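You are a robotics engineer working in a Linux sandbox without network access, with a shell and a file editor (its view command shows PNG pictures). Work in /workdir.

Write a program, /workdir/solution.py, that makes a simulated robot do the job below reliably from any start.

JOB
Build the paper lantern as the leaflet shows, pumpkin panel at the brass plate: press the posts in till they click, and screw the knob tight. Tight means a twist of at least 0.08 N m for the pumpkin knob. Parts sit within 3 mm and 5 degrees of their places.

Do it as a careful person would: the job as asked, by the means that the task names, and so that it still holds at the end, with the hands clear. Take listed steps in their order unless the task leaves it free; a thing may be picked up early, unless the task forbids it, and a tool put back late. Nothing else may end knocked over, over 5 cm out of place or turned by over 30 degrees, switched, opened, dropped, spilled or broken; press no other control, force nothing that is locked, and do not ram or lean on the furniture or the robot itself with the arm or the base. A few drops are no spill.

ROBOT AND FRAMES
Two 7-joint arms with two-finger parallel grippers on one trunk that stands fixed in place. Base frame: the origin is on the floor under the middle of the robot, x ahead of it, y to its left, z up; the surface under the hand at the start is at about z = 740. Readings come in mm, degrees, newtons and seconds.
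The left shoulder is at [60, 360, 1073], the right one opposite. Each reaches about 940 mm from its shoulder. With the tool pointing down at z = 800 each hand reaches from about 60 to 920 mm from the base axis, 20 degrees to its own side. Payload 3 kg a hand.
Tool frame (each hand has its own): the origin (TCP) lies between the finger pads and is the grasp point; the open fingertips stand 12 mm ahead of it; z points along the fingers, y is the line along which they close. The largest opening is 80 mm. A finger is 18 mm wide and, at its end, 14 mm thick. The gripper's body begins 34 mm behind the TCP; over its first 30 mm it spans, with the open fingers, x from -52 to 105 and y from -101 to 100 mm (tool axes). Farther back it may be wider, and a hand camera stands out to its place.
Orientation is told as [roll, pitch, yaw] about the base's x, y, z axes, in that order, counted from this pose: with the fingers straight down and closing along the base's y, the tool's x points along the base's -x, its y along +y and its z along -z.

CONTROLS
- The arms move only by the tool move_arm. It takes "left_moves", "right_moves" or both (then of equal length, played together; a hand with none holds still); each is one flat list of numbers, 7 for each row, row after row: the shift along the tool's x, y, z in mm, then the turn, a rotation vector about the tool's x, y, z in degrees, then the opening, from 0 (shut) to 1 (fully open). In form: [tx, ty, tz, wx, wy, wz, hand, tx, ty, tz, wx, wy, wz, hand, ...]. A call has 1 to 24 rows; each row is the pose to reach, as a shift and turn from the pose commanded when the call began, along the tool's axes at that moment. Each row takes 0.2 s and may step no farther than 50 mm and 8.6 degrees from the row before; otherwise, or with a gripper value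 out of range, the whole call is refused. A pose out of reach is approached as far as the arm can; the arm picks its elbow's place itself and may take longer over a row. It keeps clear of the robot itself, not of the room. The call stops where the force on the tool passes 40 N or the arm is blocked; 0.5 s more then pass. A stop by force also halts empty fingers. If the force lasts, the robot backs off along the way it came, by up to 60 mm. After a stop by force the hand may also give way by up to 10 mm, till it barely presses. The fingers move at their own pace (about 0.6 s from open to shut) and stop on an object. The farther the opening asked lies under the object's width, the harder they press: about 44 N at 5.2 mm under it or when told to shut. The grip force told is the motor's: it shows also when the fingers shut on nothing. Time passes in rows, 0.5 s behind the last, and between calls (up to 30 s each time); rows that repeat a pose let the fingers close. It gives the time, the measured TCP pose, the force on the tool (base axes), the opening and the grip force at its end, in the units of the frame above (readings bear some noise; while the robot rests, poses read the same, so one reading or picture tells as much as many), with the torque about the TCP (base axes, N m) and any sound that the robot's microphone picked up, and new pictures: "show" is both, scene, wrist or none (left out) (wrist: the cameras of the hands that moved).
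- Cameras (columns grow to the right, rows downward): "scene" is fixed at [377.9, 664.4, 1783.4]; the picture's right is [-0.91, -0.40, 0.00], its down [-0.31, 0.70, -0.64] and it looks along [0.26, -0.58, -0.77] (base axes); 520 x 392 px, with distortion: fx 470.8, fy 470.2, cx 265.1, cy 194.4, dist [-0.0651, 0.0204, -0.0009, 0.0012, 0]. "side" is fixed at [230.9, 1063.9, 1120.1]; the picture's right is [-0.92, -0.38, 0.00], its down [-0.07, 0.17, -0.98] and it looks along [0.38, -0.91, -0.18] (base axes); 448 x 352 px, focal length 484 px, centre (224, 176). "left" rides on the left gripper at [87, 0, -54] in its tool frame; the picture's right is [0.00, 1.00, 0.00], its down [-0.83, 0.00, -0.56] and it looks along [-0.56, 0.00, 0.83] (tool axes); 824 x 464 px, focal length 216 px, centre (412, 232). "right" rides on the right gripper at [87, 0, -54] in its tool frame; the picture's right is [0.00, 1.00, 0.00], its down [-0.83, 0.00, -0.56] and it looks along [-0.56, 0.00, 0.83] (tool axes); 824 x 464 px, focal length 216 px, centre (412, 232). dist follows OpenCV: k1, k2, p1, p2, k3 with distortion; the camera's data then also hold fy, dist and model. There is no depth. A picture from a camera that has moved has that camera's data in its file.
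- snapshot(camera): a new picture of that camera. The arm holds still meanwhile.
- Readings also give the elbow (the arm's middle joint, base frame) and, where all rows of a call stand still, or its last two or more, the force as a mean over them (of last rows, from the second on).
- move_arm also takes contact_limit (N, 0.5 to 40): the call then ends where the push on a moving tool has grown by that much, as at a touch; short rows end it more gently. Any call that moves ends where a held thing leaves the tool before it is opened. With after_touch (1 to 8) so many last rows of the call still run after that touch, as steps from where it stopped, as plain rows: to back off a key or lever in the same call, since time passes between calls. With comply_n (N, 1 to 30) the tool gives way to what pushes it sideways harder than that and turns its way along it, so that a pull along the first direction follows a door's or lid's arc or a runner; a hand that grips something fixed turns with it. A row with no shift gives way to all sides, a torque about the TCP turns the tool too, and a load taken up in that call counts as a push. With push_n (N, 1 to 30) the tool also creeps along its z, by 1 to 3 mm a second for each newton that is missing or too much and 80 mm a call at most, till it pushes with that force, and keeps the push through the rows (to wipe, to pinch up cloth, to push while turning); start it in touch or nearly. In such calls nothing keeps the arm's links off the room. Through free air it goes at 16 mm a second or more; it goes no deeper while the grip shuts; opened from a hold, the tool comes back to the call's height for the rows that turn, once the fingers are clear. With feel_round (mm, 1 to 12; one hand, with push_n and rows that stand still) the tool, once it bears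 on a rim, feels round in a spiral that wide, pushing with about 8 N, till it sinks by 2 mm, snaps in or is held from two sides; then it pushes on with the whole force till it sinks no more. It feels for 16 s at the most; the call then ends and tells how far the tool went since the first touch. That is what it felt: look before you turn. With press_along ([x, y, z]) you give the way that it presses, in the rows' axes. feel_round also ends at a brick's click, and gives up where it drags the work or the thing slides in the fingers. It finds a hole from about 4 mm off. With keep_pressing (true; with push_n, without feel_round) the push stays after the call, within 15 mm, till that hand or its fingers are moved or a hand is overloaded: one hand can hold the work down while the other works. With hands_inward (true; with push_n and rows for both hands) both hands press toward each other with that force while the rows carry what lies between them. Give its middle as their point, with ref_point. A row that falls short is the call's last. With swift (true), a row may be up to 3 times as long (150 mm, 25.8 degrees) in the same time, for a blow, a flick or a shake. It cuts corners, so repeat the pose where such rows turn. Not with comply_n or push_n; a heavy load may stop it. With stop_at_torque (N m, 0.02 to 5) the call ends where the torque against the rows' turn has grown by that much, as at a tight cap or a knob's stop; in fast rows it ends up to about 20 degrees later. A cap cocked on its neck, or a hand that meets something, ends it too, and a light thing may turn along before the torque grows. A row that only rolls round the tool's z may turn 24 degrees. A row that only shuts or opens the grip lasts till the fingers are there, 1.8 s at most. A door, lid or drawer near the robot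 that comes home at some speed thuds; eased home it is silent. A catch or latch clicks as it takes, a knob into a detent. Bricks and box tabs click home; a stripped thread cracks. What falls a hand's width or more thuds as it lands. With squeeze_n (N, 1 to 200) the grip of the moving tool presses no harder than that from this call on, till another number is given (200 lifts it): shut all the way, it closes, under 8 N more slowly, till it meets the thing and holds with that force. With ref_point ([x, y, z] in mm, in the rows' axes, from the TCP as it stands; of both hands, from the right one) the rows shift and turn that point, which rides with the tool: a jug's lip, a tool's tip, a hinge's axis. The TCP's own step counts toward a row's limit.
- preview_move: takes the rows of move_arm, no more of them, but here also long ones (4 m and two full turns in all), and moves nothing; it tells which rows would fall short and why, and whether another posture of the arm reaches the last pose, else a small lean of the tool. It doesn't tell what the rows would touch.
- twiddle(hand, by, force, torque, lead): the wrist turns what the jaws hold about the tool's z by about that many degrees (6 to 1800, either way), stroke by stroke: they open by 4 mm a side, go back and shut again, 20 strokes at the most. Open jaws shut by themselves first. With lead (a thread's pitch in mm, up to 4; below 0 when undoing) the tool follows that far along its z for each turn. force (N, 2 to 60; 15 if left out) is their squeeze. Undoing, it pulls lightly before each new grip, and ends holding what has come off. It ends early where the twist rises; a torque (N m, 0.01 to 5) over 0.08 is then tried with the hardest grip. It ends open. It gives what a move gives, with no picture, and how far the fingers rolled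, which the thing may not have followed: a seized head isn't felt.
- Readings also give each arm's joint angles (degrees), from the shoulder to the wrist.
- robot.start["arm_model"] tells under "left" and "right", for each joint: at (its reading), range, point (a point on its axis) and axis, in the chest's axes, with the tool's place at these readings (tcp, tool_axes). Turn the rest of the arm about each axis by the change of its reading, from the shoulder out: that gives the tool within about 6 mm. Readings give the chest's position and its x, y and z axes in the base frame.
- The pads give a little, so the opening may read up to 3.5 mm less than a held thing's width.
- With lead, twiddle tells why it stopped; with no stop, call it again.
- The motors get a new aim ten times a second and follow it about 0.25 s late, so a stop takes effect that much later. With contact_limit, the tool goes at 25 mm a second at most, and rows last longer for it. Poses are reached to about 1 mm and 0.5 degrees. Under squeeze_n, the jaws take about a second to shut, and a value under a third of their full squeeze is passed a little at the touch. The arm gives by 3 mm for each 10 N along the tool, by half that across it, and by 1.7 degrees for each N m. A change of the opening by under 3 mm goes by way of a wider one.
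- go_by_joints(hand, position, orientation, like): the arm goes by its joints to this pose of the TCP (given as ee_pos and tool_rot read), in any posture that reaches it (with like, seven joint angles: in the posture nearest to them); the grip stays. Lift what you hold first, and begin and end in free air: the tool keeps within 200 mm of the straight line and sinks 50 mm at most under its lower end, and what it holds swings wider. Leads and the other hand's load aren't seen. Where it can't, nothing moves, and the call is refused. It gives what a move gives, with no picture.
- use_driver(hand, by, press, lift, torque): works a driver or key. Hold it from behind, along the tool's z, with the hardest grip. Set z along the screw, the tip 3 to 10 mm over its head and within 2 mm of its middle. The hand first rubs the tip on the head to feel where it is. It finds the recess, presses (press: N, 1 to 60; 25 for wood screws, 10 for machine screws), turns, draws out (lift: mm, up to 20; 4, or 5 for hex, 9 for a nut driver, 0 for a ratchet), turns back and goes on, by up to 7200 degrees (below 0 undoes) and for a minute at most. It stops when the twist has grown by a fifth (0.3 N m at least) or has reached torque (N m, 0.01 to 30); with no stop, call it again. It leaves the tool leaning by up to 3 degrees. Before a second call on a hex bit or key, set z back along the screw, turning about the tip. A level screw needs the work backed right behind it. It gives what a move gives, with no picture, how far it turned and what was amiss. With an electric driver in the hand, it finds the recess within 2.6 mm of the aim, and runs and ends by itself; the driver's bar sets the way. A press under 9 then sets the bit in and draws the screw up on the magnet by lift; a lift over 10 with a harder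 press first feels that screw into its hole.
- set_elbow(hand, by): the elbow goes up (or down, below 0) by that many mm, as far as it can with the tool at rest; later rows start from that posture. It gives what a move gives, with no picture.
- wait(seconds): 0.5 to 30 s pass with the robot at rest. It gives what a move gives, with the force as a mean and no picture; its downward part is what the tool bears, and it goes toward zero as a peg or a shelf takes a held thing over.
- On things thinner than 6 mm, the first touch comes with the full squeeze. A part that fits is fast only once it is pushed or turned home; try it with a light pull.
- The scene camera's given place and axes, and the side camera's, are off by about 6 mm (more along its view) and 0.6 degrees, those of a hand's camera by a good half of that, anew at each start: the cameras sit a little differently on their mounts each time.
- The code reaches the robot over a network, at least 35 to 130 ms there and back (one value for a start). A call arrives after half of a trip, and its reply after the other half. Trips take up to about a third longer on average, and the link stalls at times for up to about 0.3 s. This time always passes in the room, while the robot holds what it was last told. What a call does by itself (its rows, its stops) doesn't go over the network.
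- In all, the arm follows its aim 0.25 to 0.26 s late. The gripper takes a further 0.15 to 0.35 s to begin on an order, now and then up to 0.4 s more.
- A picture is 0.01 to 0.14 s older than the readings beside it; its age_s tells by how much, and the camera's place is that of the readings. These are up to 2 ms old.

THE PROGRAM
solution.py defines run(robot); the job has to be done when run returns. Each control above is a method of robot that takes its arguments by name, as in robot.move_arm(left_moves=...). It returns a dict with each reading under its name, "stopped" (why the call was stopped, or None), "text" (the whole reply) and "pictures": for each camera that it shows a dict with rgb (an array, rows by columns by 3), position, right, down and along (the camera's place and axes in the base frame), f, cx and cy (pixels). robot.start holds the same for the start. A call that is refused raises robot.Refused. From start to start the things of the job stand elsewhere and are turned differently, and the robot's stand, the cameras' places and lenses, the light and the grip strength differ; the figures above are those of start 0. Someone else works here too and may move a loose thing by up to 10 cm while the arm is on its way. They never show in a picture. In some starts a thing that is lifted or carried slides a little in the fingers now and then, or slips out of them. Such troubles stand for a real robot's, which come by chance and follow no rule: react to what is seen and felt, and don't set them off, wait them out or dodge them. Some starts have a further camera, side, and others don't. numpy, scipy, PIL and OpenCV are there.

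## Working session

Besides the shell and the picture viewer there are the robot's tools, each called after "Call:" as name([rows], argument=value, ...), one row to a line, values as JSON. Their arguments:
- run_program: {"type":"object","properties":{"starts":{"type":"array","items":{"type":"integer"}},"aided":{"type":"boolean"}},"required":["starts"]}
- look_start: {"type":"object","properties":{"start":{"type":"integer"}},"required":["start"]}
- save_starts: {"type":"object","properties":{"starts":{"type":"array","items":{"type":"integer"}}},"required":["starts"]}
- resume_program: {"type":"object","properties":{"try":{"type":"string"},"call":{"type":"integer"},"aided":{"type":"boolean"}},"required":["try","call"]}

Start 0 reads:
time_s: 0.0
left_ee_pos: [369.4, 644.1, 1048.0]
left_tool_rot: [0.0, 0.0, 0.0]
left_ft_force: [0.0, 0.8, 0.3]
left_ft_torque: [0.01, 0.0, 0.0]
left_width: 80.2
left_finger_force: 0.0
left_joint angles: [-38.9, -20.7, -3.5, 144.0, -1.5, 56.6, -41.4]
left_elbow: [29.7, 342.1, 1398.2]
right_ee_pos: [617.0, -266.1, 987.9]
right_tool_rot: [0.0, 0.0, 0.0]
right_ft_force: [-0.8, -0.5, -0.1]
right_ft_torque: [-0.02, 0.01, -0.03]
right_width: 80.2
right_finger_force: 0.0
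right_joint angles: [4.7, 8.3, 5.0, 120.9, -0.9, 50.8, 10.3]
right_elbow: [185.8, -340.0, 1374.9]
chest position: [0.1, -0.1, 1073.0]
chest axes: [[1.0, -0.0004, 0.0], [0.0004, 1.0, 0.0], [0.0, 0.0, 1.0]]
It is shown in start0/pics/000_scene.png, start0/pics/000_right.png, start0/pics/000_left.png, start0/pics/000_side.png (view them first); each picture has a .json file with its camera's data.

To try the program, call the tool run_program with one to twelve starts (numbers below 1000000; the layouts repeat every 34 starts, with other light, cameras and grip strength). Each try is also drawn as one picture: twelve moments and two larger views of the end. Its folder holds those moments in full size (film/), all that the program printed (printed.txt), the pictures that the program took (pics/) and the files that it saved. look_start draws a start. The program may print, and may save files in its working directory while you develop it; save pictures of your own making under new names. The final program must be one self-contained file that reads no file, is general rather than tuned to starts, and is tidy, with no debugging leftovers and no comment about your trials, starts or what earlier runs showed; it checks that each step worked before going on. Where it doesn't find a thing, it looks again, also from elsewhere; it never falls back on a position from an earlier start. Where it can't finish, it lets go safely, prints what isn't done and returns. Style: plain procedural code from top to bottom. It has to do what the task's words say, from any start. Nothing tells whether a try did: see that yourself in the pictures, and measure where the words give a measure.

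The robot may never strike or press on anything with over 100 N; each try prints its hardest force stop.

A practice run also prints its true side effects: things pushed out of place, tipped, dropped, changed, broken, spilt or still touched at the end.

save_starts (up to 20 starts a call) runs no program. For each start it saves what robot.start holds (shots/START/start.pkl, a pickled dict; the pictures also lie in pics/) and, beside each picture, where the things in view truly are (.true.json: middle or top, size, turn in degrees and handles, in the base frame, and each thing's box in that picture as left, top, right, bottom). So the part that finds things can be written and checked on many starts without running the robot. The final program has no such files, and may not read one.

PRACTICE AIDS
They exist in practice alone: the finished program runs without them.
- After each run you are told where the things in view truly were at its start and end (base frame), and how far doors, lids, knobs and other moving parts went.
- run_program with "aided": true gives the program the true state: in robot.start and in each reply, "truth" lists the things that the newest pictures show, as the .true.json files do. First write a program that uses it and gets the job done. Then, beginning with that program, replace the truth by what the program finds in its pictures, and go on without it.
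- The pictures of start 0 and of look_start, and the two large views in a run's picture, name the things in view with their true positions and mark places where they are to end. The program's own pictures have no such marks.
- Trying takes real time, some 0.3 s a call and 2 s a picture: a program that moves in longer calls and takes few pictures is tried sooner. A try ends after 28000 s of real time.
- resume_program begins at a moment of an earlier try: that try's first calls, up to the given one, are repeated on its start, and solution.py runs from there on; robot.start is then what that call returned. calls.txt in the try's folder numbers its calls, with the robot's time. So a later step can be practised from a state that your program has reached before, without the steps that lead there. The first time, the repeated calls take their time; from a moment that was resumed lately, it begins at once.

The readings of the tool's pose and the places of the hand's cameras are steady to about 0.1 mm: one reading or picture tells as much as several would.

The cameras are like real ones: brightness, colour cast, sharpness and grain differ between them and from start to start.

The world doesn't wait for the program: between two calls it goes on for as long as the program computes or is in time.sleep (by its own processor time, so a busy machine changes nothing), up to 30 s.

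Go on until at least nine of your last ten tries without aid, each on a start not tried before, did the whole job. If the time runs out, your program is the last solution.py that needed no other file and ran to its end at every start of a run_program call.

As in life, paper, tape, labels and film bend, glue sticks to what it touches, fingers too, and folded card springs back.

```bash
cd /workdir; ls -laR . | head -50; cat start0/pics/*.json; nproc; free -g; python3 -V
```

```text
.:
total 16
drwxr-xr-x  4 agent agent 4096 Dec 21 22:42 .
drwxr-xr-x 22 root  root  4096 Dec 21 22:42 ..
drwxr-xr-x  2 agent agent 4096 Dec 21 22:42 pics
drwxr-xr-x  3 agent agent 4096 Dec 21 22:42 start0

./pics:
total 8
drwxr-xr-x 2 agent agent 4096 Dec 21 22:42 .
drwxr-xr-x 4 agent agent 4096 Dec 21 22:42 ..

./start0:
total 12
drwxr-xr-x 3 agent agent 4096 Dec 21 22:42 .
drwxr-xr-x 4 agent agent 4096 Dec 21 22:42 ..
drwxr-xr-x 2 agent agent 4096 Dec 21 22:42 pics

./start0/pics:
total 1436
drwxr-xr-x 2 agent agent   4096 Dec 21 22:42 .
drwxr-xr-x 3 agent agent   4096 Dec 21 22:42 ..
-rw-r--r-- 1 agent agent    194 Jan  1  1970 000_left.json
-rw-r--r-- 1 agent agent 467029 Jan  1  1970 000_left.png
-rw-r--r-- 1 agent agent    195 Jan  1  1970 000_right.json
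-rw-r--r-- 1 agent agent 445048 Jan  1  1970 000_right.png
-rw-r--r-- 1 agent agent    274 Jan  1  1970 000_scene.json
-rw-r--r-- 1 agent agent 287012 Jan  1  1970 000_scene.png
-rw-r--r-- 1 agent agent    197 Jan  1  1970 000_side.json
-rw-r--r-- 1 agent agent 233574 Jan  1  1970 000_side.png
{"position": [283.3, 644.3, 1102.1], "right": [0.0019, 1.0, 0.0011], "down": [0.8263, -0.0023, 0.5632], "along": [0.5632, -0.0002, -0.8263], "f": 216.3, "cx": 412.0, "cy": 232.0, "age_s": 0.098}{"position": [529.8, -265.0, 1041.9], "right": [0.0024, 1.0, 0.0013], "down": [0.8265, -0.0027, 0.5629], "along": [0.5629, -0.0003, -0.8265], "f": 216.3, "cx": 412.0, "cy": 232.0, "age_s": 0.088}{"position": [377.9, 664.4, 1783.4], "right": [-0.9149, -0.4038, 0.0], "down": [-0.3106, 0.7038, -0.6389], "along": [0.258, -0.5845, -0.7693], "f": 470.8, "cx": 265.1, "cy": 194.4, "fy": 470.2, "dist": [-0.0651, 0.0204, -0.0009, 0.0012, 0], "model": "radial", "age_s": 0.11}{"position": [230.9, 1063.9, 1120.1], "right": [-0.9232, -0.3844, 0.0], "down": [-0.0693, 0.1665, -0.9836], "along": [0.3781, -0.908, -0.1803], "f": 483.6, "cx": 224.0, "cy": 176.0, "age_s": 0.091}2
               total        used        free      shared  buff/cache   available
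Mem:               3           0           3           0           0           3
Swap:              0           0           0
Python 3.13.15
```

View /workdir/start0/pics/000_scene.png

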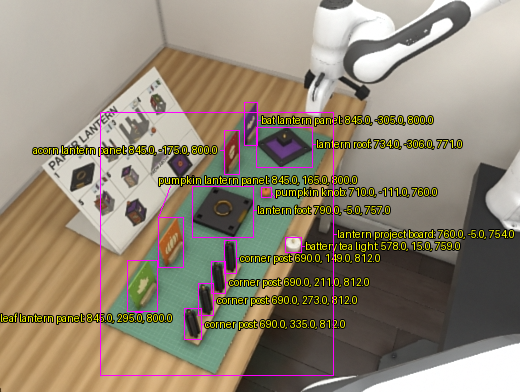

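View /workdir/start0/pics/000_right.png

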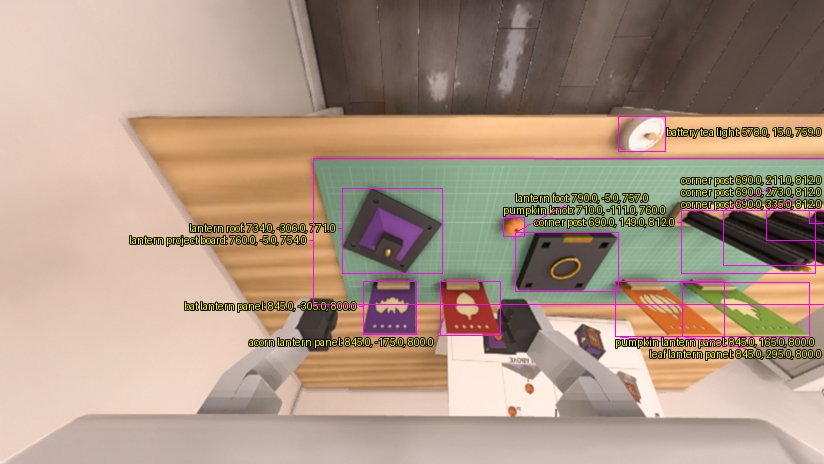

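View /workdir/start0/pics/000_left.png

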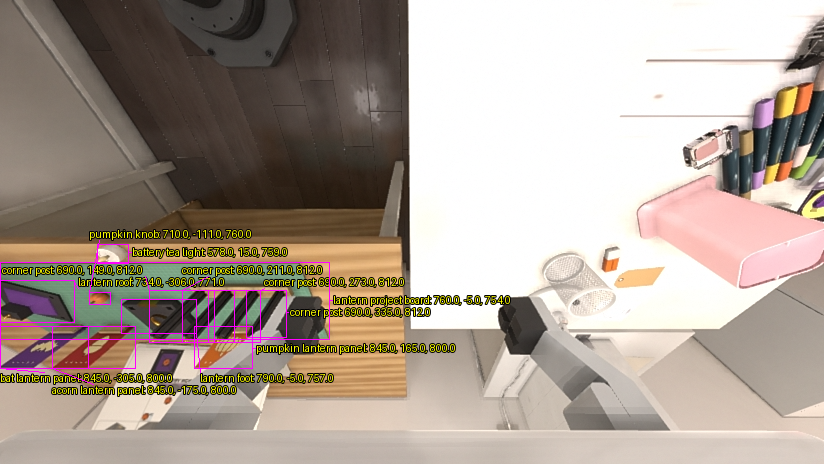

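View /workdir/start0/pics/000_side.png

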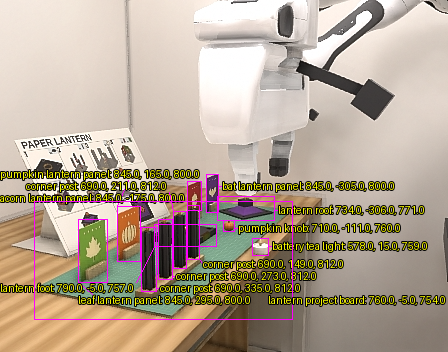

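Call:
save_starts(starts=[0,1,2,3,4,5,6,7,8,9,10,11,12,13,14,15,16,17,18,19])

```text
shots/0: start.pkl, pics/000_scene.true.json, pics/000_right.true.json, pics/000_left.true.json, pics/000_side.true.json
shots/1: start.pkl, pics/000_scene.true.json, pics/000_right.true.json, pics/000_left.true.json, pics/000_side.true.json
shots/2: start.pkl, pics/000_scene.true.json, pics/000_right.true.json, pics/000_left.true.json, pics/000_side.true.json
shots/3: start.pkl, pics/000_scene.true.json, pics/000_right.true.json, pics/000_left.true.json, pics/000_side.true.json
shots/4: start.pkl, pics/000_scene.true.json, pics/000_right.true.json, pics/000_left.true.json, pics/000_side.true.json
shots/5: start.pkl, pics/000_scene.true.json, pics/000_right.true.json, pics/000_left.true.json, pics/000_side.true.json
shots/6: start.pkl, pics/000_scene.true.json, pics/000_right.true.json, pics/000_left.true.json, pics/000_side.true.json
shots/7: start.pkl, pics/000_scene.true.json, pics/000_right.true.json, pics/000_left.true.json, pics/000_side.true.json
shots/8: start.pkl, pics/000_scene.true.json, pics/000_right.true.json, pics/000_left.true.json, pics/000_side.true.json
shots/9: start.pkl, pics/000_scene.true.json, pics/000_right.true.json, pics/000_left.true.json, pics/000_side.true.json
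shots/10: start.pkl, pics/000_scene.true.json, pics/000_right.true.json, pics/000_left.true.json, pics/000_side.true.json
shots/11: start.pkl, pics/000_scene.true.json, pics/000_right.true.json, pics/000_left.true.json, pics/000_side.true.json
shots/12: start.pkl, pics/000_scene.true.json, pics/000_right.true.json, pics/000_left.true.json, pics/000_side.true.json
shots/13: start.pkl, pics/000_scene.true.json, pics/000_right.true.json, pics/000_left.true.json, pics/000_side.true.json
shots/14: start.pkl, pics/000_scene.true.json, pics/000_right.true.json, pics/000_left.true.json, pics/000_side.true.json
shots/15: start.pkl, pics/000_scene.true.json, pics/000_right.true.json, pics/000_left.true.json, pics/000_side.true.json
shots/16: start.pkl, pics/000_scene.true.json, pics/000_right.true.json, pics/000_left.true.json, pics/000_side.true.json
shots/17: start.pkl, pics/000_scene.true.json, pics/000_right.true.json, pics/000_left.true.json, pics/000_side.true.json
shots/18: start.pkl, pics/000_scene.true.json, pics/000_right.true.json, pics/000_left.true.json, pics/000_side.true.json
shots/19: start.pkl, pics/000_scene.true.json, pics/000_right.true.json, pics/000_left.true.json, pics/000_side.true.json
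```

```bash
cd /workdir; ls shots/0 shots/0/pics; cat shots/0/pics/000_scene.true.json; python3 -c "
import pickle,numpy as np
s=pickle.load(open('shots/0/start.pkl','rb'))
for k,v in s.items():
    if k=='pictures':
        for c,p in v.items(): print(c,{a:(b if a!='rgb' else b.shape) for a,b in p.items()})
    else: print(k,v)
"
```

```text
shots/0:
pics
start.pkl

shots/0/pics:
000_left.json
000_left.png
000_left.true.json
000_right.json
000_right.png
000_right.true.json
000_scene.json
000_scene.png
000_scene.true.json
000_side.json
000_side.png
000_side.true.json
{"time_s": 0.0, "things": [{"name": "battery tea light", "centre": [578.0, 15.0, 759.0], "size": [38.0, 38.0, 37.0], "yaw": 50.0, "tilt": 0, "foot_top_z": [740.0, 777.0], "box": [285, 237, 301, 252]}, {"name": "pumpkin lantern panel", "centre": [845.0, 165.0, 800.0], "size": [83.0, 3.0, 108.0], "yaw": -90.0, "tilt": 0, "foot_top_z": [746.0, 854.0], "box": [158, 217, 183, 267]}, {"name": "bat lantern panel", "centre": [845.0, -305.0, 800.0], "size": [83.0, 3.0, 108.0], "yaw": -90.0, "tilt": 0, "foot_top_z": [746.0, 854.0], "box": [244, 102, 257, 145]}, {"name": "leaf lantern panel", "centre": [845.0, 295.0, 800.0], "size": [83.0, 3.0, 108.0], "yaw": -90.0, "tilt": 0, "foot_top_z": [746.0, 854.0], "box": [127, 260, 157, 311]}, {"name": "acorn lantern panel", "centre": [845.0, -175.0, 800.0], "size": [83.0, 3.0, 108.0], "yaw": -90.0, "tilt": 0, "foot_top_z": [746.0, 854.0], "box": [224, 130, 239, 174]}, {"name": "lantern roof", "centre": [734.0, -306.0, 771.0], "size": [124.0, 124.0, 51.0], "yaw": 150.0, "tilt": 0, "foot_top_z": [746.0, 797.0], "box": [256, 127, 312, 167]}, {"name": "corner post", "centre": [690.0, 335.0, 812.0], "size": [18.0, 18.0, 128.0], "yaw": -90.0, "tilt": 0, "foot_top_z": [748.0, 876.0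], "box": [184, 308, 201, 339]}, {"name": "corner post", "centre": [690.0, 273.0, 812.0], "size": [18.0, 18.0, 128.0], "yaw": -90.0, "tilt": 0, "foot_top_z": [748.0, 876.0], "box": [198, 283, 213, 315]}, {"name": "corner post", "centre": [690.0, 211.0, 812.0], "size": [18.0, 18.0, 128.0], "yaw": -90.0, "tilt": 0, "foot_top_z": [748.0, 876.0], "box": [211, 261, 225, 293]}, {"name": "corner post", "centre": [690.0, 149.0, 812.0], "size": [18.0, 18.0, 128.0], "yaw": -90.0, "tilt": 0, "foot_top_z": [748.0, 876.0], "box": [224, 240, 236, 273]}, {"name": "pumpkin knob", "centre": [710.0, -111.0, 760.0], "size": [29.0, 29.0, 28.0], "yaw": -132.0, "tilt": 0, "foot_top_z": [746.0, 774.0], "box": [261, 187, 271, 197]}, {"name": "lantern foot", "centre": [790.0, -5.0, 757.0], "size": [124.0, 124.0, 22.0], "yaw": -90.0, "tilt": 0, "foot_top_z": [746.0, 768.0], "box": [192, 186, 253, 237]}, {"name": "lantern project board", "centre": [760.0, -5.0, 754.0], "size": [800.0, 300.0, 28.0], "yaw": -90.0, "tilt": 0, "foot_top_z": [740.0, 768.0], "box": [100, 112, 333, 375]}]}stopped None
text time_s: 0.0
left_ee_pos: [369.4, 644.1, 1048.0]
left_tool_rot: [0.0, 0.0, 0.0]
left_ft_force: [0.0, 0.8, 0.3]
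left_ft_torque: [0.01, 0.0, 0.0]
left_width: 80.2
left_finger_force: 0.0
left_joint angles: [-38.9, -20.7, -3.5, 144.0, -1.5, 56.6, -41.4]
left_elbow: [29.7, 342.1, 1398.2]
right_ee_pos: [617.0, -266.1, 987.9]
right_tool_rot: [0.0, 0.0, 0.0]
right_ft_force: [-0.8, -0.5, -0.1]
right_ft_torque: [-0.02, 0.01, -0.03]
right_width: 80.2
right_finger_force: 0.0
right_joint angles: [4.7, 8.3, 5.0, 120.9, -0.9, 50.8, 10.3]
right_elbow: [185.8, -340.0, 1374.9]
chest position: [0.1, -0.1, 1073.0]
chest axes: [[1.0, -0.0004, 0.0], [0.0004, 1.0, 0.0], [0.0, 0.0, 1.0]]
time_s 0.0
left_ee_pos [369.4, 644.1, 1048.0]
left_tool_rot [0.0, 0.0, 0.0]
left_ft_force [0.0, 0.8, 0.3]
left_ft_torque [0.01, 0.0, 0.0]
left_width 80.2
left_finger_force 0.0
left_joint angles [-38.9, -20.7, -3.5, 144.0, -1.5, 56.6, -41.4]
left_elbow [29.7, 342.1, 1398.2]
right_ee_pos [617.0, -266.1, 987.9]
right_tool_rot [0.0, 0.0, 0.0]
right_ft_force [-0.8, -0.5, -0.1]
right_ft_torque [-0.02, 0.01, -0.03]
right_width 80.2
right_finger_force 0.0
right_joint angles [4.7, 8.3, 5.0, 120.9, -0.9, 50.8, 10.3]
right_elbow [185.8, -340.0, 1374.9]
chest position [0.1, -0.1, 1073.0]
chest axes [[1.0, -0.0004, 0.0], [0.0004, 1.0, 0.0], [0.0, 0.0, 1.0]]
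scene {'position': array([ 377.9,  664.4, 1783.4]), 'right': array([-0.9149, -0.4038,  0.    ]), 'down': array([-0.3106,  0.7038, -0.6389]), 'along': array([ 0.258 , -0.5845, -0.7693]), 'f': 470.8, 'cx': 265.1, 'cy': 194.4, 'fy': 470.2, 'dist': array([-0.0651,  0.0204, -0.0009,  0.0012,  0.    ]), 'model': 'radial', 'age_s': 0.11, 'rgb': (392, 520, 3)}
right {'position': array([ 529.8, -265. , 1041.9]), 'right': array([0.0024, 1.    , 0.0013]), 'down': array([ 0.8265, -0.0027,  0.5629]), 'along': array([ 5.629e-01, -3.000e-04, -8.265e-01]), 'f': 216.3, 'cx': 412.0, 'cy': 232.0, 'age_s': 0.088, 'rgb': (464, 824, 3)}
left {'position': array([ 283.3,  644.3, 1102.1]), 'right': array([0.0019, 1.    , 0.0011]), 'down': array([ 0.8263, -0.0023,  0.5632]), 'along': array([ 5.632e-01, -2.000e-04, -8.263e-01]), 'f': 216.3, 'cx': 412.0, 'cy': 232.0, 'age_s': 0.098, 'rgb': (464, 824, 3)}
side {'position': array([ 230.9, 1063.9, 1120.1]), 'right': array([-0.9232, -0.3844,  0.    ]), 'down': array([-0.0693,  0.1665, -0.9836]), 'along': array([ 0.3781, -0.908 , -0.1803]), 'f': 483.6, 'cx': 224.0, 'cy': 176.0, 'age_s': 0.091, 'rgb': (352, 448, 3)}
arm_model {'left': {'at': [-38.92, -20.66, -3.53, 144.04, -1.49, 56.59, -41.4], 'range': [[-164.0, 164.0], [-99.0, 99.0], [-164.0, 164.0], [6.0, 174.0], [-164.0, 164.0], [-33.0, 179.0], [-209.0, 119.0]], 'point': [[60.0, 360.0, 0.0], [60.0, 360.0, 0.0], [-26.8, 289.9, 295.7], [30.0, 342.3, 324.7], [303.1, 585.9, 182.1], [303.1, 585.9, 182.1], [369.1, 644.1, 75.1]], 'axis': [[0.0, 0.0, -1.0], [-0.6282, 0.778, 0.0], [0.2745, 0.2217, -0.9357], [-0.6718, 0.7404, -0.0217], [-0.6262, -0.552, 0.5506], [-0.6613, 0.7502, 0.0], [0.0, -0.0001, 1.0]], 'slides': [False, False, False, False, False, False, False], 'tcp': [369.1, 644.1, -24.9], 'tool_axes':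 [[-1.0, 0.0001, 0.0], [0.0001, 1.0, 0.0001], [0.0, 0.0001, -1.0]]}, 'right': {'at': [4.73, 8.32, 4.99, 120.93, -0.93, 50.78, 10.28], 'range': [[-164.0, 164.0], [-99.0, 99.0], [-164.0, 164.0], [6.0, 174.0], [-164.0, 164.0], [-33.0, 179.0], [-209.0, 119.0]], 'point': [[60.0, -360.0, 0.0], [60.0, -360.0, 0.0], [105.6, -356.2, 312.7], [186.0, -342.4, 300.8], [530.4, -281.4, 121.9], [530.4, -281.4, 121.9], [617.0, -265.8, 14.9]], 'axis': [[0.0, 0.0, 1.0], [-0.0824, 0.9966, 0.0], [0.1443, 0.0119, 0.9895], [-0.1679, 0.9857, 0.0126], [0.7624, 0.138, -0.6323], [-0.178, 0.984, 0.0], [0.0001, 0.0001, -1.0]], 'slides': [False, False, False, False, False, False, False], 'tcp': [617.0, -265.8, -85.1], 'tool_axes': [[-1.0, 0.0004, -0.0001], [0.0004, 1.0, 0.0001], [0.0001, 0.0001, -1.0]]}}
```

Call:
save_starts(starts=[20,21,22,23,24,25,26,27,28,29,30,31,32,33])

```text
shots/20: start.pkl, pics/000_scene.true.json, pics/000_right.true.json, pics/000_left.true.json, pics/000_side.true.json
shots/21: start.pkl, pics/000_scene.true.json, pics/000_right.true.json, pics/000_left.true.json, pics/000_side.true.json
shots/22: start.pkl, pics/000_scene.true.json, pics/000_right.true.json, pics/000_left.true.json, pics/000_side.true.json
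shots/23: start.pkl, pics/000_scene.true.json, pics/000_right.true.json, pics/000_left.true.json, pics/000_side.true.json
shots/24: start.pkl, pics/000_scene.true.json, pics/000_right.true.json, pics/000_left.true.json, pics/000_side.true.json
shots/25: start.pkl, pics/000_scene.true.json, pics/000_right.true.json, pics/000_left.true.json, pics/000_side.true.json
shots/26: start.pkl, pics/000_scene.true.json, pics/000_right.true.json, pics/000_left.true.json, pics/000_side.true.json
shots/27: start.pkl, pics/000_scene.true.json, pics/000_right.true.json, pics/000_left.true.json, pics/000_side.true.json
shots/28: start.pkl, pics/000_scene.true.json, pics/000_right.true.json, pics/000_left.true.json, pics/000_side.true.json
shots/29: start.pkl, pics/000_scene.true.json, pics/000_right.true.json, pics/000_left.true.json, pics/000_side.true.json
shots/30: start.pkl, pics/000_scene.true.json, pics/000_right.true.json, pics/000_left.true.json, pics/000_side.true.json
shots/31: start.pkl, pics/000_scene.true.json, pics/000_right.true.json, pics/000_left.true.json, pics/000_side.true.json
shots/32: start.pkl, pics/000_scene.true.json, pics/000_right.true.json, pics/000_left.true.json, pics/000_side.true.json
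shots/33: start.pkl, pics/000_scene.true.json, pics/000_right.true.json, pics/000_left.true.json, pics/000_side.true.json
```

```bash
cd /workdir; cat > tab.py <<'E'
import pickle,json,glob,numpy as np
for i in range(34):
    s=pickle.load(open(f'shots/{i}/start.pkl','rb'))
    T={}
    for f in glob.glob(f'shots/{i}/pics/*.true.json'):
        for t in json.load(open(f))['things']:
            T[(t['name'],tuple(t['centre']))]=t
    print('==',i,'L',s['left_ee_pos'],s['left_tool_rot'],'R',s['right_ee_pos'],s['right_tool_rot'],list(s['pictures']),s['chest position'], s['pictures']['scene']['position'])
    print('   '+' | '.join(f"{k[0].replace('lantern ','').replace(' panel','').replace('corner ','').replace('battery ','').replace('project ','')} {int(k[1][0])},{int(k[1][1])},{int(k[1][2])} y{int(t['yaw'])}" for k,t in sorted(T.items())))
E
python3 tab.py
```

```text
== 0 L [369.4, 644.1, 1048.0] [0.0, 0.0, 0.0] R [617.0, -266.1, 987.9] [0.0, 0.0, 0.0] ['scene', 'right', 'left', 'side'] [0.1, -0.1, 1073.0] [ 377.9  664.4 1783.4]
   acorn 845,-175,800 y-90 | bat 845,-305,800 y-90 | tea light 578,15,759 y50 | post 690,149,812 y-90 | post 690,211,812 y-90 | post 690,273,812 y-90 | post 690,335,812 y-90 | foot 790,-5,757 y-90 | board 760,-5,754 y-90 | roof 734,-306,771 y150 | leaf 845,295,800 y-90 | pumpkin knob 710,-111,760 y-132 | pumpkin 845,165,800 y-90
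== 1 L [555.2, 246.6, 1000.9] [0.0, 0.0, 0.0] R [538.5, -251.8, 1068.1] [0.0, 0.0, 0.0] ['scene', 'right', 'left', 'side'] [-0.1, 0.1, 1073.0] [1056.6 -458.5 1622.7]
   acorn 795,-125,800 y-90 | bat 795,-255,800 y-90 | tea light 638,-48,764 y-21 | post 640,199,812 y-90 | post 640,261,812 y-90 | post 640,323,812 y-90 | post 640,385,812 y-90 | foot 740,45,757 y-90 | board 710,45,754 y-90 | roof 645,-333,771 y-8 | leaf 795,345,800 y-90 | pumpkin knob 664,-152,760 y140 | pumpkin 795,215,800 y-90
== 2 L [646.9, 168.5, 988.1] [0.0, 0.0, 0.0] R [617.1, -327.9, 1015.5] [0.0, 0.0, 0.0] ['scene', 'right', 'left', 'side'] [0.0, 0.1, 1073.0] [ -77.3   -3.6 1515.3]
   acorn 795,-175,800 y-90 | bat 795,-305,800 y-90 | tea light 691,-411,763 y38 | post 640,149,812 y-90 | post 640,211,812 y-90 | post 640,273,812 y-90 | post 640,335,812 y-90 | foot 740,-5,757 y-90 | board 710,-5,754 y-90 | roof 645,-295,771 y-90 | leaf 795,295,800 y-90 | pumpkin knob 668,-192,760 y120 | pumpkin 795,165,800 y-90
== 3 L [660.5, 162.5, 1084.8] [0.0, 0.0, 0.0] R [565.3, -402.0, 1046.2] [0.0, 0.0, 0.0] ['scene', 'right', 'left', 'side'] [-0.0, -0.0, 1073.1] [ 245.7  561.  1388.9]
   acorn 795,-275,800 y-90 | bat 795,-405,800 y-90 | tea light 572,-99,764 y91 | post 640,49,812 y-90 | post 640,111,812 y-90 | post 640,173,812 y-90 | post 640,235,812 y-90 | foot 740,-105,757 y-90 | board 710,-105,754 y-90 | roof 686,-497,771 y155 | leaf 795,195,800 y-90 | pumpkin knob 674,-293,760 y-80 | pumpkin 795,65,800 y-90
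== 4 L [524.2, 216.4, 1024.2] [0.0, 0.0, 0.0] R [480.2, -261.8, 1009.8] [0.0, 0.0, 0.0] ['scene', 'right', 'left', 'side'] [0.0, 0.1, 1073.2] [1135.7 -521.4 1539.3]
   acorn 795,-175,800 y-90 | bat 795,-305,800 y-90 | tea light 852,-327,764 y-69 | post 640,149,812 y-90 | post 640,211,812 y-90 | post 640,273,812 y-90 | post 640,335,812 y-90 | foot 740,-5,757 y-90 | board 710,-5,754 y-90 | roof 683,-347,771 y-127 | leaf 795,295,800 y-90 | pumpkin knob 743,-168,760 y70 | pumpkin 795,165,800 y-90
== 5 L [401.2, 605.0, 997.9] [0.0, 0.0, 0.0] R [494.7, -315.6, 989.9] [0.0, 0.0, 0.0] ['scene', 'right', 'left', 'side'] [-0.1, 0.0, 1072.9] [ 278.7  778.5 1604.4]
   acorn 845,-225,800 y-90 | bat 845,-355,800 y-90 | tea light 589,-216,759 y-116 | post 690,99,812 y-90 | post 690,161,812 y-90 | post 690,223,812 y-90 | post 690,285,812 y-90 | roof 728,-450,771 y-74 | leaf 845,245,800 y-90 | pumpkin knob 805,-263,760 y45 | pumpkin 845,115,800 y-90
== 6 L [652.7, 136.1, 1074.1] [0.0, 0.0, 0.0] R [565.2, -412.5, 1075.6] [0.0, 0.0, 0.0] ['scene', 'right', 'left', 'side'] [0.0, 0.0, 1073.0] [1124.6 -585.9 1536.5]
   acorn 795,-275,800 y-90 | bat 795,-405,800 y-90 | tea light 634,-142,764 y179 | post 640,49,812 y-90 | post 640,111,812 y-90 | post 640,173,812 y-90 | post 640,235,812 y-90 | foot 740,-105,757 y-90 | leaflet 994,-4,873 y-91 | board 710,-105,754 y-90 | roof 699,-424,771 y-171 | leaf 795,195,800 y-90 | pumpkin knob 743,-202,760 y99 | pumpkin 795,65,800 y-90
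== 7 L [604.7, 191.1, 1059.0] [0.0, 0.0, 0.0] R [588.1, -350.6, 1065.5] [0.0, 0.0, 0.0] ['scene', 'right', 'left', 'side'] [-0.0, -0.0, 1073.0] [ 985.3  528.3 1547.4]
   acorn 795,-175,800 y-90 | bat 795,-305,800 y-90 | tea light 585,-113,764 y-45 | post 640,149,812 y-90 | post 640,211,812 y-90 | post 640,273,812 y-90 | post 640,335,812 y-90 | foot 740,-5,757 y-90 | board 710,-5,754 y-90 | roof 673,-375,771 y28 | leaf 795,295,800 y-90 | pumpkin knob 733,-153,760 y165 | pumpkin 795,165,800 y-90
== 8 L [594.0, 187.6, 1033.1] [0.0, 0.0, 0.0] R [471.1, -225.1, 1055.8] [0.0, 0.0, -0.1] ['scene', 'right', 'left', 'side'] [-0.1, -0.1, 1073.1] [ 971.4  634.6 1447.9]
   acorn 845,-175,800 y-90 | bat 845,-305,800 y-90 | tea light 681,-32,764 y-56 | post 690,149,812 y-90 | post 690,211,812 y-90 | post 690,273,812 y-90 | post 690,335,812 y-90 | foot 790,-5,757 y-90 | board 760,-5,754 y-90 | roof 663,-211,771 y-81 | leaf 845,295,800 y-90 | pumpkin knob 812,-210,760 y77 | pumpkin 845,165,800 y-90
== 9 L [618.3, 184.3, 1052.3] [0.0, 0.0, 0.0] R [512.6, -314.0, 1093.2] [0.0, 0.0, 0.0] ['scene', 'right', 'left', 'side'] [-0.2, -0.0, 1072.8] [ 900.8  579.1 1354.5]
   acorn 795,-275,800 y-90 | bat 795,-405,800 y-90 | tea light 585,-139,764 y82 | post 640,49,812 y-90 | post 640,111,812 y-90 | post 640,173,812 y-90 | post 640,235,812 y-90 | foot 740,-105,757 y-90 | board 710,-105,754 y-90 | roof 604,-459,771 y102 | leaf 795,195,800 y-90 | pumpkin knob 691,-297,760 y10 | pumpkin 795,65,800 y-90
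== 10 L [560.8, 187.3, 1045.4] [0.0, 0.0, 0.0] R [557.8, -309.6, 1046.0] [0.0, 0.0, 0.0] ['scene', 'right', 'left', 'side'] [-0.0, -0.1, 1073.0] [ 923.5  593.6 1548.7]
   acorn 795,-175,800 y-90 | bat 795,-305,800 y-90 | tea light 743,-138,764 y-21 | post 640,149,812 y-90 | post 640,211,812 y-90 | post 640,273,812 y-90 | post 640,335,812 y-90 | foot 740,-5,757 y-90 | board 710,-5,754 y-90 | roof 694,-365,771 y-165 | leaf 795,295,800 y-90 | pumpkin knob 666,-137,760 y135 | pumpkin 795,165,800 y-90
== 11 L [606.0, 241.8, 1092.3] [0.0, 0.0, -0.1] R [588.2, -332.5, 1013.3] [0.0, 0.0, 0.0] ['scene', 'right', 'left', 'side'] [0.0, 0.1, 1073.0] [  27.9 1199.2 1940.6]
   acorn 795,-125,800 y-90 | bat 795,-255,800 y-90 | tea light 767,-347,764 y67 | post 640,199,812 y-90 | post 640,261,812 y-90 | post 640,323,812 y-90 | post 640,385,812 y-90 | foot 740,45,757 y-90 | board 710,45,754 y-90 | roof 697,-217,771 y95 | leaf 795,345,800 y-90 | pumpkin knob 682,-88,760 y-77 | pumpkin 795,215,800 y-90
== 12 L [624.7, 156.1, 1050.5] [0.0, 0.0, 0.0] R [637.4, -278.4, 1063.2] [0.0, 0.0, 0.0] ['scene', 'right', 'left', 'side'] [0.0, -0.0, 1073.2] [1062.3  458.6 1468.4]
   acorn 845,-225,800 y-90 | bat 845,-355,800 y-90 | tea light 570,-115,759 y160 | post 690,99,812 y-90 | post 690,161,812 y-90 | post 690,223,812 y-90 | post 690,285,812 y-90 | foot 790,-55,757 y-90 | board 760,-55,754 y-90 | roof 731,-324,771 y-94 | leaf 845,245,800 y-90 | pumpkin knob 713,-160,760 y-40 | pumpkin 845,115,800 y-90
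== 13 L [587.8, 160.3, 1036.6] [0.0, 0.0, 0.0] R [500.3, -261.1, 990.8] [0.0, 0.0, 0.0] ['scene', 'right', 'left', 'side'] [0.2, -0.1, 1073.1] [ 868.7  400.3 1620.5]
   acorn 845,-275,800 y-90 | bat 845,-405,800 y-90 | tea light 585,-62,759 y-127 | post 690,49,812 y-90 | post 690,111,812 y-90 | post 690,173,812 y-90 | post 690,235,812 y-90 | foot 790,-105,757 y-90 | board 760,-105,754 y-90 | roof 627,-411,771 y93 | leaf 845,195,800 y-90 | pumpkin knob 711,-246,760 y-13 | pumpkin 845,65,800 y-90
== 14 L [512.2, 215.3, 1042.6] [0.0, 0.0, 0.0] R [558.1, -259.3, 1012.4] [0.0, 0.0, -0.1] ['scene', 'right', 'left', 'side'] [0.0, 0.1, 1073.2] [ 777.4  544.9 1613. ]
   acorn 795,-175,800 y-90 | bat 795,-305,800 y-90 | tea light 854,-129,764 y18 | post 640,149,812 y-90 | post 640,211,812 y-90 | post 640,273,812 y-90 | post 640,335,812 y-90 | foot 740,-5,757 y-90 | board 710,-5,754 y-90 | roof 589,-219,771 y-88 | leaf 795,295,800 y-90 | pumpkin knob 757,-231,760 y76 | pumpkin 795,165,800 y-90
== 15 L [406.1, 597.7, 1009.5] [0.0, 0.0, 0.0] R [561.6, -407.3, 1058.7] [0.0, 0.0, 0.0] ['scene', 'right', 'left', 'side'] [-0.1, -0.0, 1073.1] [ 300.9  729.7 1639.6]
   acorn 795,-225,800 y-90 | bat 795,-355,800 y-90 | tea light 550,-363,762 y-170 | post 640,99,812 y-90 | post 640,161,812 y-90 | post 640,223,812 y-90 | post 640,285,812 y-90 | roof 691,-348,771 y97 | leaf 795,245,800 y-90 | pumpkin knob 697,-177,760 y104 | pumpkin 795,115,800 y-90
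== 16 L [551.4, 295.8, 1073.5] [0.0, 0.0, -0.1] R [485.8, -194.7, 1022.8] [0.0, 0.0, 0.0] ['scene', 'right', 'left', 'side'] [-0.1, -0.0, 1073.0] [ 782.7  553.5 1555.6]
   acorn 845,-175,800 y-90 | bat 845,-305,800 y-90 | tea light 613,36,764 y60 | post 690,149,812 y-90 | post 690,211,812 y-90 | post 690,273,812 y-90 | post 690,335,812 y-90 | foot 790,-5,757 y-90 | board 760,-5,754 y-90 | roof 737,-309,771 y-153 | leaf 845,295,800 y-90 | pumpkin knob 764,-111,760 y-20 | pumpkin 845,165,800 y-90
== 17 L [507.1, 142.8, 1057.5] [0.0, 0.0, 0.0] R [559.9, -328.0, 1058.3] [0.0, 0.0, 0.0] ['scene', 'right', 'left', 'side'] [0.1, 0.2, 1073.0] [1193.5 -545.7 1528.8]
   acorn 795,-225,800 y-90 | bat 795,-355,800 y-90 | tea light 643,-104,764 y-88 | post 640,99,812 y-90 | post 640,161,812 y-90 | post 640,223,812 y-90 | post 640,285,812 y-90 | foot 740,-55,757 y-90 | board 710,-55,754 y-90 | roof 622,-420,771 y-65 | leaf 795,245,800 y-90 | pumpkin knob 693,-186,760 y-105 | pumpkin 795,115,800 y-90
== 18 L [584.3, 123.3, 1076.4] [0.0, 0.0, 0.0] R [459.9, -306.6, 1039.5] [0.0, 0.0, 0.0] ['scene', 'right', 'left', 'side'] [0.1, 0.0, 1072.9] [1169.8 -556.9 1455.8]
   acorn 795,-275,800 y-90 | bat 795,-405,800 y-90 | tea light 577,-49,764 y152 | post 640,49,812 y-90 | post 640,111,812 y-90 | post 640,173,812 y-90 | post 640,235,812 y-90 | foot 740,-105,757 y-90 | board 710,-105,754 y-90 | roof 672,-415,771 y-38 | leaf 795,195,800 y-90 | pumpkin knob 696,-275,760 y-112 | pumpkin 795,65,800 y-90
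== 19 L [632.5, 269.2, 1026.2] [0.0, 0.0, 0.0] R [611.5, -266.1, 1089.4] [0.0, 0.0, 0.0] ['scene', 'right', 'left', 'side'] [0.1, -0.1, 1072.8] [1137.4  229.5 1558.9]
   acorn 795,-175,800 y-90 | bat 795,-305,800 y-90 | tea light 539,150,759 y42 | post 640,149,812 y-90 | post 640,211,812 y-90 | post 640,273,812 y-90 | post 640,335,812 y-90 | foot 740,-5,757 y-90 | board 710,-5,754 y-90 | roof 653,-319,771 y26 | leaf 795,295,800 y-90 | pumpkin knob 756,-118,760 y164 | pumpkin 795,165,800 y-90
== 20 L [632.6, 207.9, 1049.3] [0.0, 0.0, 0.0] R [448.9, -260.9, 1030.7] [0.0, 0.0, 0.0] ['scene', 'right', 'left', 'side'] [-0.0, 0.0, 1073.0] [ 261.4  593.  1485.6]
   acorn 795,-175,800 y-90 | bat 795,-305,800 y-90 | tea light 588,-189,764 y-179 | post 640,149,812 y-90 | post 640,211,812 y-90 | post 640,273,812 y-90 | post 640,335,812 y-90 | foot 740,-5,757 y-90 | board 710,-5,754 y-90 | roof 655,-370,771 y175 | leaf 795,295,800 y-90 | pumpkin knob 764,-260,760 y178 | pumpkin 795,165,800 y-90
== 21 L [575.1, 143.9, 1028.7] [0.0, 0.0, 0.0] R [598.7, -335.7, 1057.5] [0.0, 0.0, 0.0] ['scene', 'right', 'left', 'side'] [-0.1, -0.2, 1072.9] [1183.9 -439.5 1618.2]
   acorn 795,-225,800 y-90 | bat 795,-355,800 y-90 | tea light 641,-47,764 y-166 | post 640,99,812 y-90 | post 640,161,812 y-90 | post 640,223,812 y-90 | post 640,285,812 y-90 | foot 740,-55,757 y-90 | board 710,-55,754 y-90 | roof 621,-431,771 y7 | leaf 795,245,800 y-90 | pumpkin knob 691,-250,760 y162 | pumpkin 795,115,800 y-90
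== 22 L [423.8, 569.6, 1044.8] [0.0, 0.0, 0.0] R [457.6, -357.6, 1023.8] [0.0, 0.0, 0.0] ['scene', 'right', 'left', 'side'] [0.2, 0.1, 1073.1] [ 257.6  545.5 1746.6]
   acorn 795,-275,800 y-90 | bat 795,-405,800 y-90 | tea light 858,-475,764 y-123 | post 640,49,812 y-90 | post 640,111,812 y-90 | post 640,173,812 y-90 | post 640,235,812 y-90 | roof 664,-426,771 y175 | leaf 795,195,800 y-90 | pumpkin knob 738,-292,760 y171 | pumpkin 795,65,800 y-90
== 23 L [540.2, 192.5, 1015.9] [0.0, 0.0, 0.0] R [493.2, -310.5, 1026.2] [0.0, 0.0, 0.0] ['scene', 'right', 'left', 'side'] [-0.1, -0.1, 1072.9] [ 650.2  644.3 1548.1]
   acorn 795,-175,800 y-90 | bat 795,-305,800 y-90 | tea light 857,-277,764 y180 | post 640,149,812 y-90 | post 640,211,812 y-90 | post 640,273,812 y-90 | post 640,335,812 y-90 | foot 740,-5,757 y-90 | board 710,-5,754 y-90 | roof 686,-279,771 y165 | leaf 795,295,800 y-90 | pumpkin knob 665,-149,760 y17 | pumpkin 795,165,800 y-90
== 24 L [597.6, 179.8, 1083.5] [0.0, 0.0, 0.0] R [513.0, -221.9, 1077.2] [0.0, 0.0, 0.0] ['scene', 'right', 'left', 'side'] [0.3, 0.1, 1072.9] [1171.9 -366.6 1574.8]
   acorn 795,-175,800 y-90 | bat 795,-305,800 y-90 | tea light 733,-150,764 y86 | post 640,149,812 y-90 | post 640,211,812 y-90 | post 640,273,812 y-90 | post 640,335,812 y-90 | foot 740,-5,757 y-90 | board 710,-5,754 y-90 | roof 627,-334,771 y103 | leaf 795,295,800 y-90 | pumpkin knob 737,-258,760 y-133 | pumpkin 795,165,800 y-90
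== 25 L [652.5, 202.8, 1032.3] [0.0, 0.0, 0.0] R [259.3, -594.4, 1060.1] [0.0, 0.0, 0.0] ['scene', 'right', 'left', 'side'] [0.0, 0.0, 1072.9] [1056.1  547.9 1513. ]
   acorn 845,-225,800 y-90 | bat 845,-355,800 y-90 | tea light 602,-168,763 y53 | post 690,99,812 y-90 | post 690,161,812 y-90 | post 690,223,812 y-90 | post 690,285,812 y-90 | foot 790,-55,757 y-90 | board 760,-55,754 y-90 | roof 694,-427,771 y-61 | leaf 845,245,800 y-90 | pumpkin knob 797,-258,760 y-46 | pumpkin 845,115,800 y-90
== 26 L [391.8, 617.0, 1057.6] [0.0, 0.0, 0.0] R [555.8, -288.4, 1031.0] [0.0, 0.0, 0.0] ['scene', 'right', 'left', 'side'] [0.0, -0.1, 1073.0] [ 648.7 1307.1 1620. ]
   acorn 845,-225,800 y-90 | bat 845,-355,800 y-90 | tea light 625,-6,764 y62 | post 690,99,812 y-90 | post 690,161,812 y-90 | post 690,223,812 y-90 | post 690,285,812 y-90 | foot 790,-55,757 y-90 | board 760,-55,754 y-90 | roof 651,-407,771 y-167 | leaf 845,245,800 y-90 | pumpkin knob 778,-287,760 y138 | pumpkin 845,115,800 y-90
== 27 L [464.8, 719.1, 994.0] [0.1, -0.1, 0.0] R [539.7, -187.1, 1043.7] [0.0, 0.0, 0.0] ['scene', 'right', 'left', 'side'] [-0.0, 0.0, 1073.0] [ -77.3   -6.8 1515.6]
   acorn 845,-175,800 y-90 | bat 845,-305,800 y-90 | tea light 591,54,761 y13 | post 690,149,812 y-90 | post 690,211,812 y-90 | post 690,273,812 y-90 | post 690,335,812 y-90 | foot 790,-5,757 y-90 | board 760,-5,754 y-90 | roof 724,-365,771 y124 | leaf 845,295,800 y-90 | pumpkin knob 722,-242,760 y2 | pumpkin 845,165,800 y-90
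== 28 L [366.4, 646.9, 1008.7] [0.0, 0.0, 0.0] R [546.3, -210.2, 1071.4] [0.0, 0.0, -0.1] ['scene', 'right', 'left', 'side'] [0.0, -0.0, 1072.9] [ 227.9 1118.  1817.5]
   acorn 845,-175,800 y-90 | bat 845,-305,800 y-90 | tea light 593,56,762 y-167 | post 690,149,812 y-90 | post 690,211,812 y-90 | post 690,273,812 y-90 | post 690,335,812 y-90 | foot 790,-5,757 y-90 | board 760,-5,754 y-90 | roof 699,-365,771 y81 | leaf 845,295,800 y-90 | pumpkin knob 745,-102,760 y-56 | pumpkin 845,165,800 y-90
== 29 L [486.5, 190.2, 1068.4] [0.0, 0.0, 0.0] R [571.6, -386.9, 1069.0] [0.0, 0.0, 0.0] ['scene', 'right', 'left', 'side'] [-0.1, -0.0, 1073.0] [ 446.   683.  1343.9]
   acorn 795,-225,800 y-90 | bat 795,-355,800 y-90 | tea light 553,-193,763 y-15 | post 640,99,812 y-90 | post 640,161,812 y-90 | post 640,223,812 y-90 | post 640,285,812 y-90 | roof 619,-336,771 y-84 | leaf 795,245,800 y-90 | pumpkin knob 745,-221,760 y143 | pumpkin 795,115,800 y-90
== 30 L [509.5, 224.6, 1062.2] [0.0, 0.0, 0.0] R [488.3, -208.8, 1023.1] [0.0, 0.0, 0.0] ['scene', 'right', 'left', 'side'] [0.1, 0.0, 1073.0] [1099.9 -242.8 1624.7]
   acorn 795,-175,800 y-90 | bat 795,-305,800 y-90 | tea light 563,-39,764 y38 | post 640,149,812 y-90 | post 640,211,812 y-90 | post 640,273,812 y-90 | post 640,335,812 y-90 | foot 740,-5,757 y-90 | board 710,-5,754 y-90 | roof 633,-320,771 y16 | leaf 795,295,800 y-90 | pumpkin knob 667,-106,760 y142 | pumpkin 795,165,800 y-90
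== 31 L [608.9, 207.4, 1045.2] [0.0, 0.0, 0.0] R [517.4, -299.9, 1069.0] [0.0, 0.0, 0.0] ['scene', 'right', 'left', 'side'] [-0.0, -0.0, 1073.0] [ 769.4  433.  1631.1]
   acorn 845,-275,800 y-90 | bat 845,-405,800 y-90 | tea light 736,-211,764 y14 | post 690,49,812 y-90 | post 690,111,812 y-90 | post 690,173,812 y-90 | post 690,235,812 y-90 | roof 685,-465,771 y69 | leaf 845,195,800 y-90 | pumpkin knob 809,-246,760 y162 | pumpkin 845,65,800 y-90
== 32 L [602.3, 147.7, 1057.4] [0.0, 0.0, 0.0] R [596.4, -357.7, 998.5] [0.0, 0.0, 0.0] ['scene', 'right', 'left', 'side'] [-0.1, -0.0, 1072.8] [  70.3  808.1 1641.8]
   acorn 795,-175,800 y-90 | bat 795,-305,800 y-90 | tea light 581,-176,764 y61 | post 640,149,812 y-90 | post 640,211,812 y-90 | post 640,273,812 y-90 | post 640,335,812 y-90 | foot 740,-5,757 y-90 | board 710,-5,754 y-90 | roof 690,-371,771 y3 | leaf 795,295,800 y-90 | pumpkin knob 734,-202,760 y0 | pumpkin 795,165,800 y-90
== 33 L [416.9, 581.4, 1075.9] [0.0, 0.0, 0.0] R [447.0, -274.2, 1049.9] [0.0, 0.0, 0.0] ['scene', 'right', 'left', 'side'] [0.1, 0.0, 1073.1] [ 414.3  813.  1595.7]
   acorn 795,-275,800 y-90 | bat 795,-405,800 y-90 | tea light 689,-264,764 y179 | post 640,49,812 y-90 | post 640,111,812 y-90 | post 640,173,812 y-90 | post 640,235,812 y-90 | foot 740,-105,757 y-90 | board 710,-105,754 y-90 | roof 577,-325,771 y-176 | leaf 795,195,800 y-90 | pumpkin knob 739,-291,760 y-166 | pumpkin 795,65,800 y-90
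```

```bash
cd /workdir; cat > mont.py <<'E'
import pickle,numpy as np,cv2,sys
from PIL import Image
def mont(ims,cols):
    h=max(i.shape[0] for i in ims);w=max(i.shape[1] for i in ims)
    rows=(len(ims)+cols-1)//cols
    o=np.zeros((rows*h,cols*w,3),np.uint8)
    for k,i in enumerate(ims):
        o[k//cols*h:k//cols*h+i.shape[0],k%cols*w:k%cols*w+i.shape[1]]=i
    return o
if __name__=='__main__':
    ims=[]
    for i in range(12):
        s=pickle.load(open(f'shots/{i}/start.pkl','rb'))
        im=s['pictures']['scene']['rgb'].copy()
        cv2.putText(im,str(i),(5,25),0,0.8,(255,0,0),2)
        ims.append(im)
    Image.fromarray(mont(ims,4)).save('/tmp/m.png')
    s=pickle.load(open(f'shots/0/start.pkl','rb'))
    Image.fromarray(cv2.resize(s['pictures']['scene']['rgb'][50:380,20:380],None,fx=4,fy=4,interpolation=cv2.INTER_CUBIC)).save('/tmp/a.png')
E
python3 mont.py
```

```text
(no output)
```

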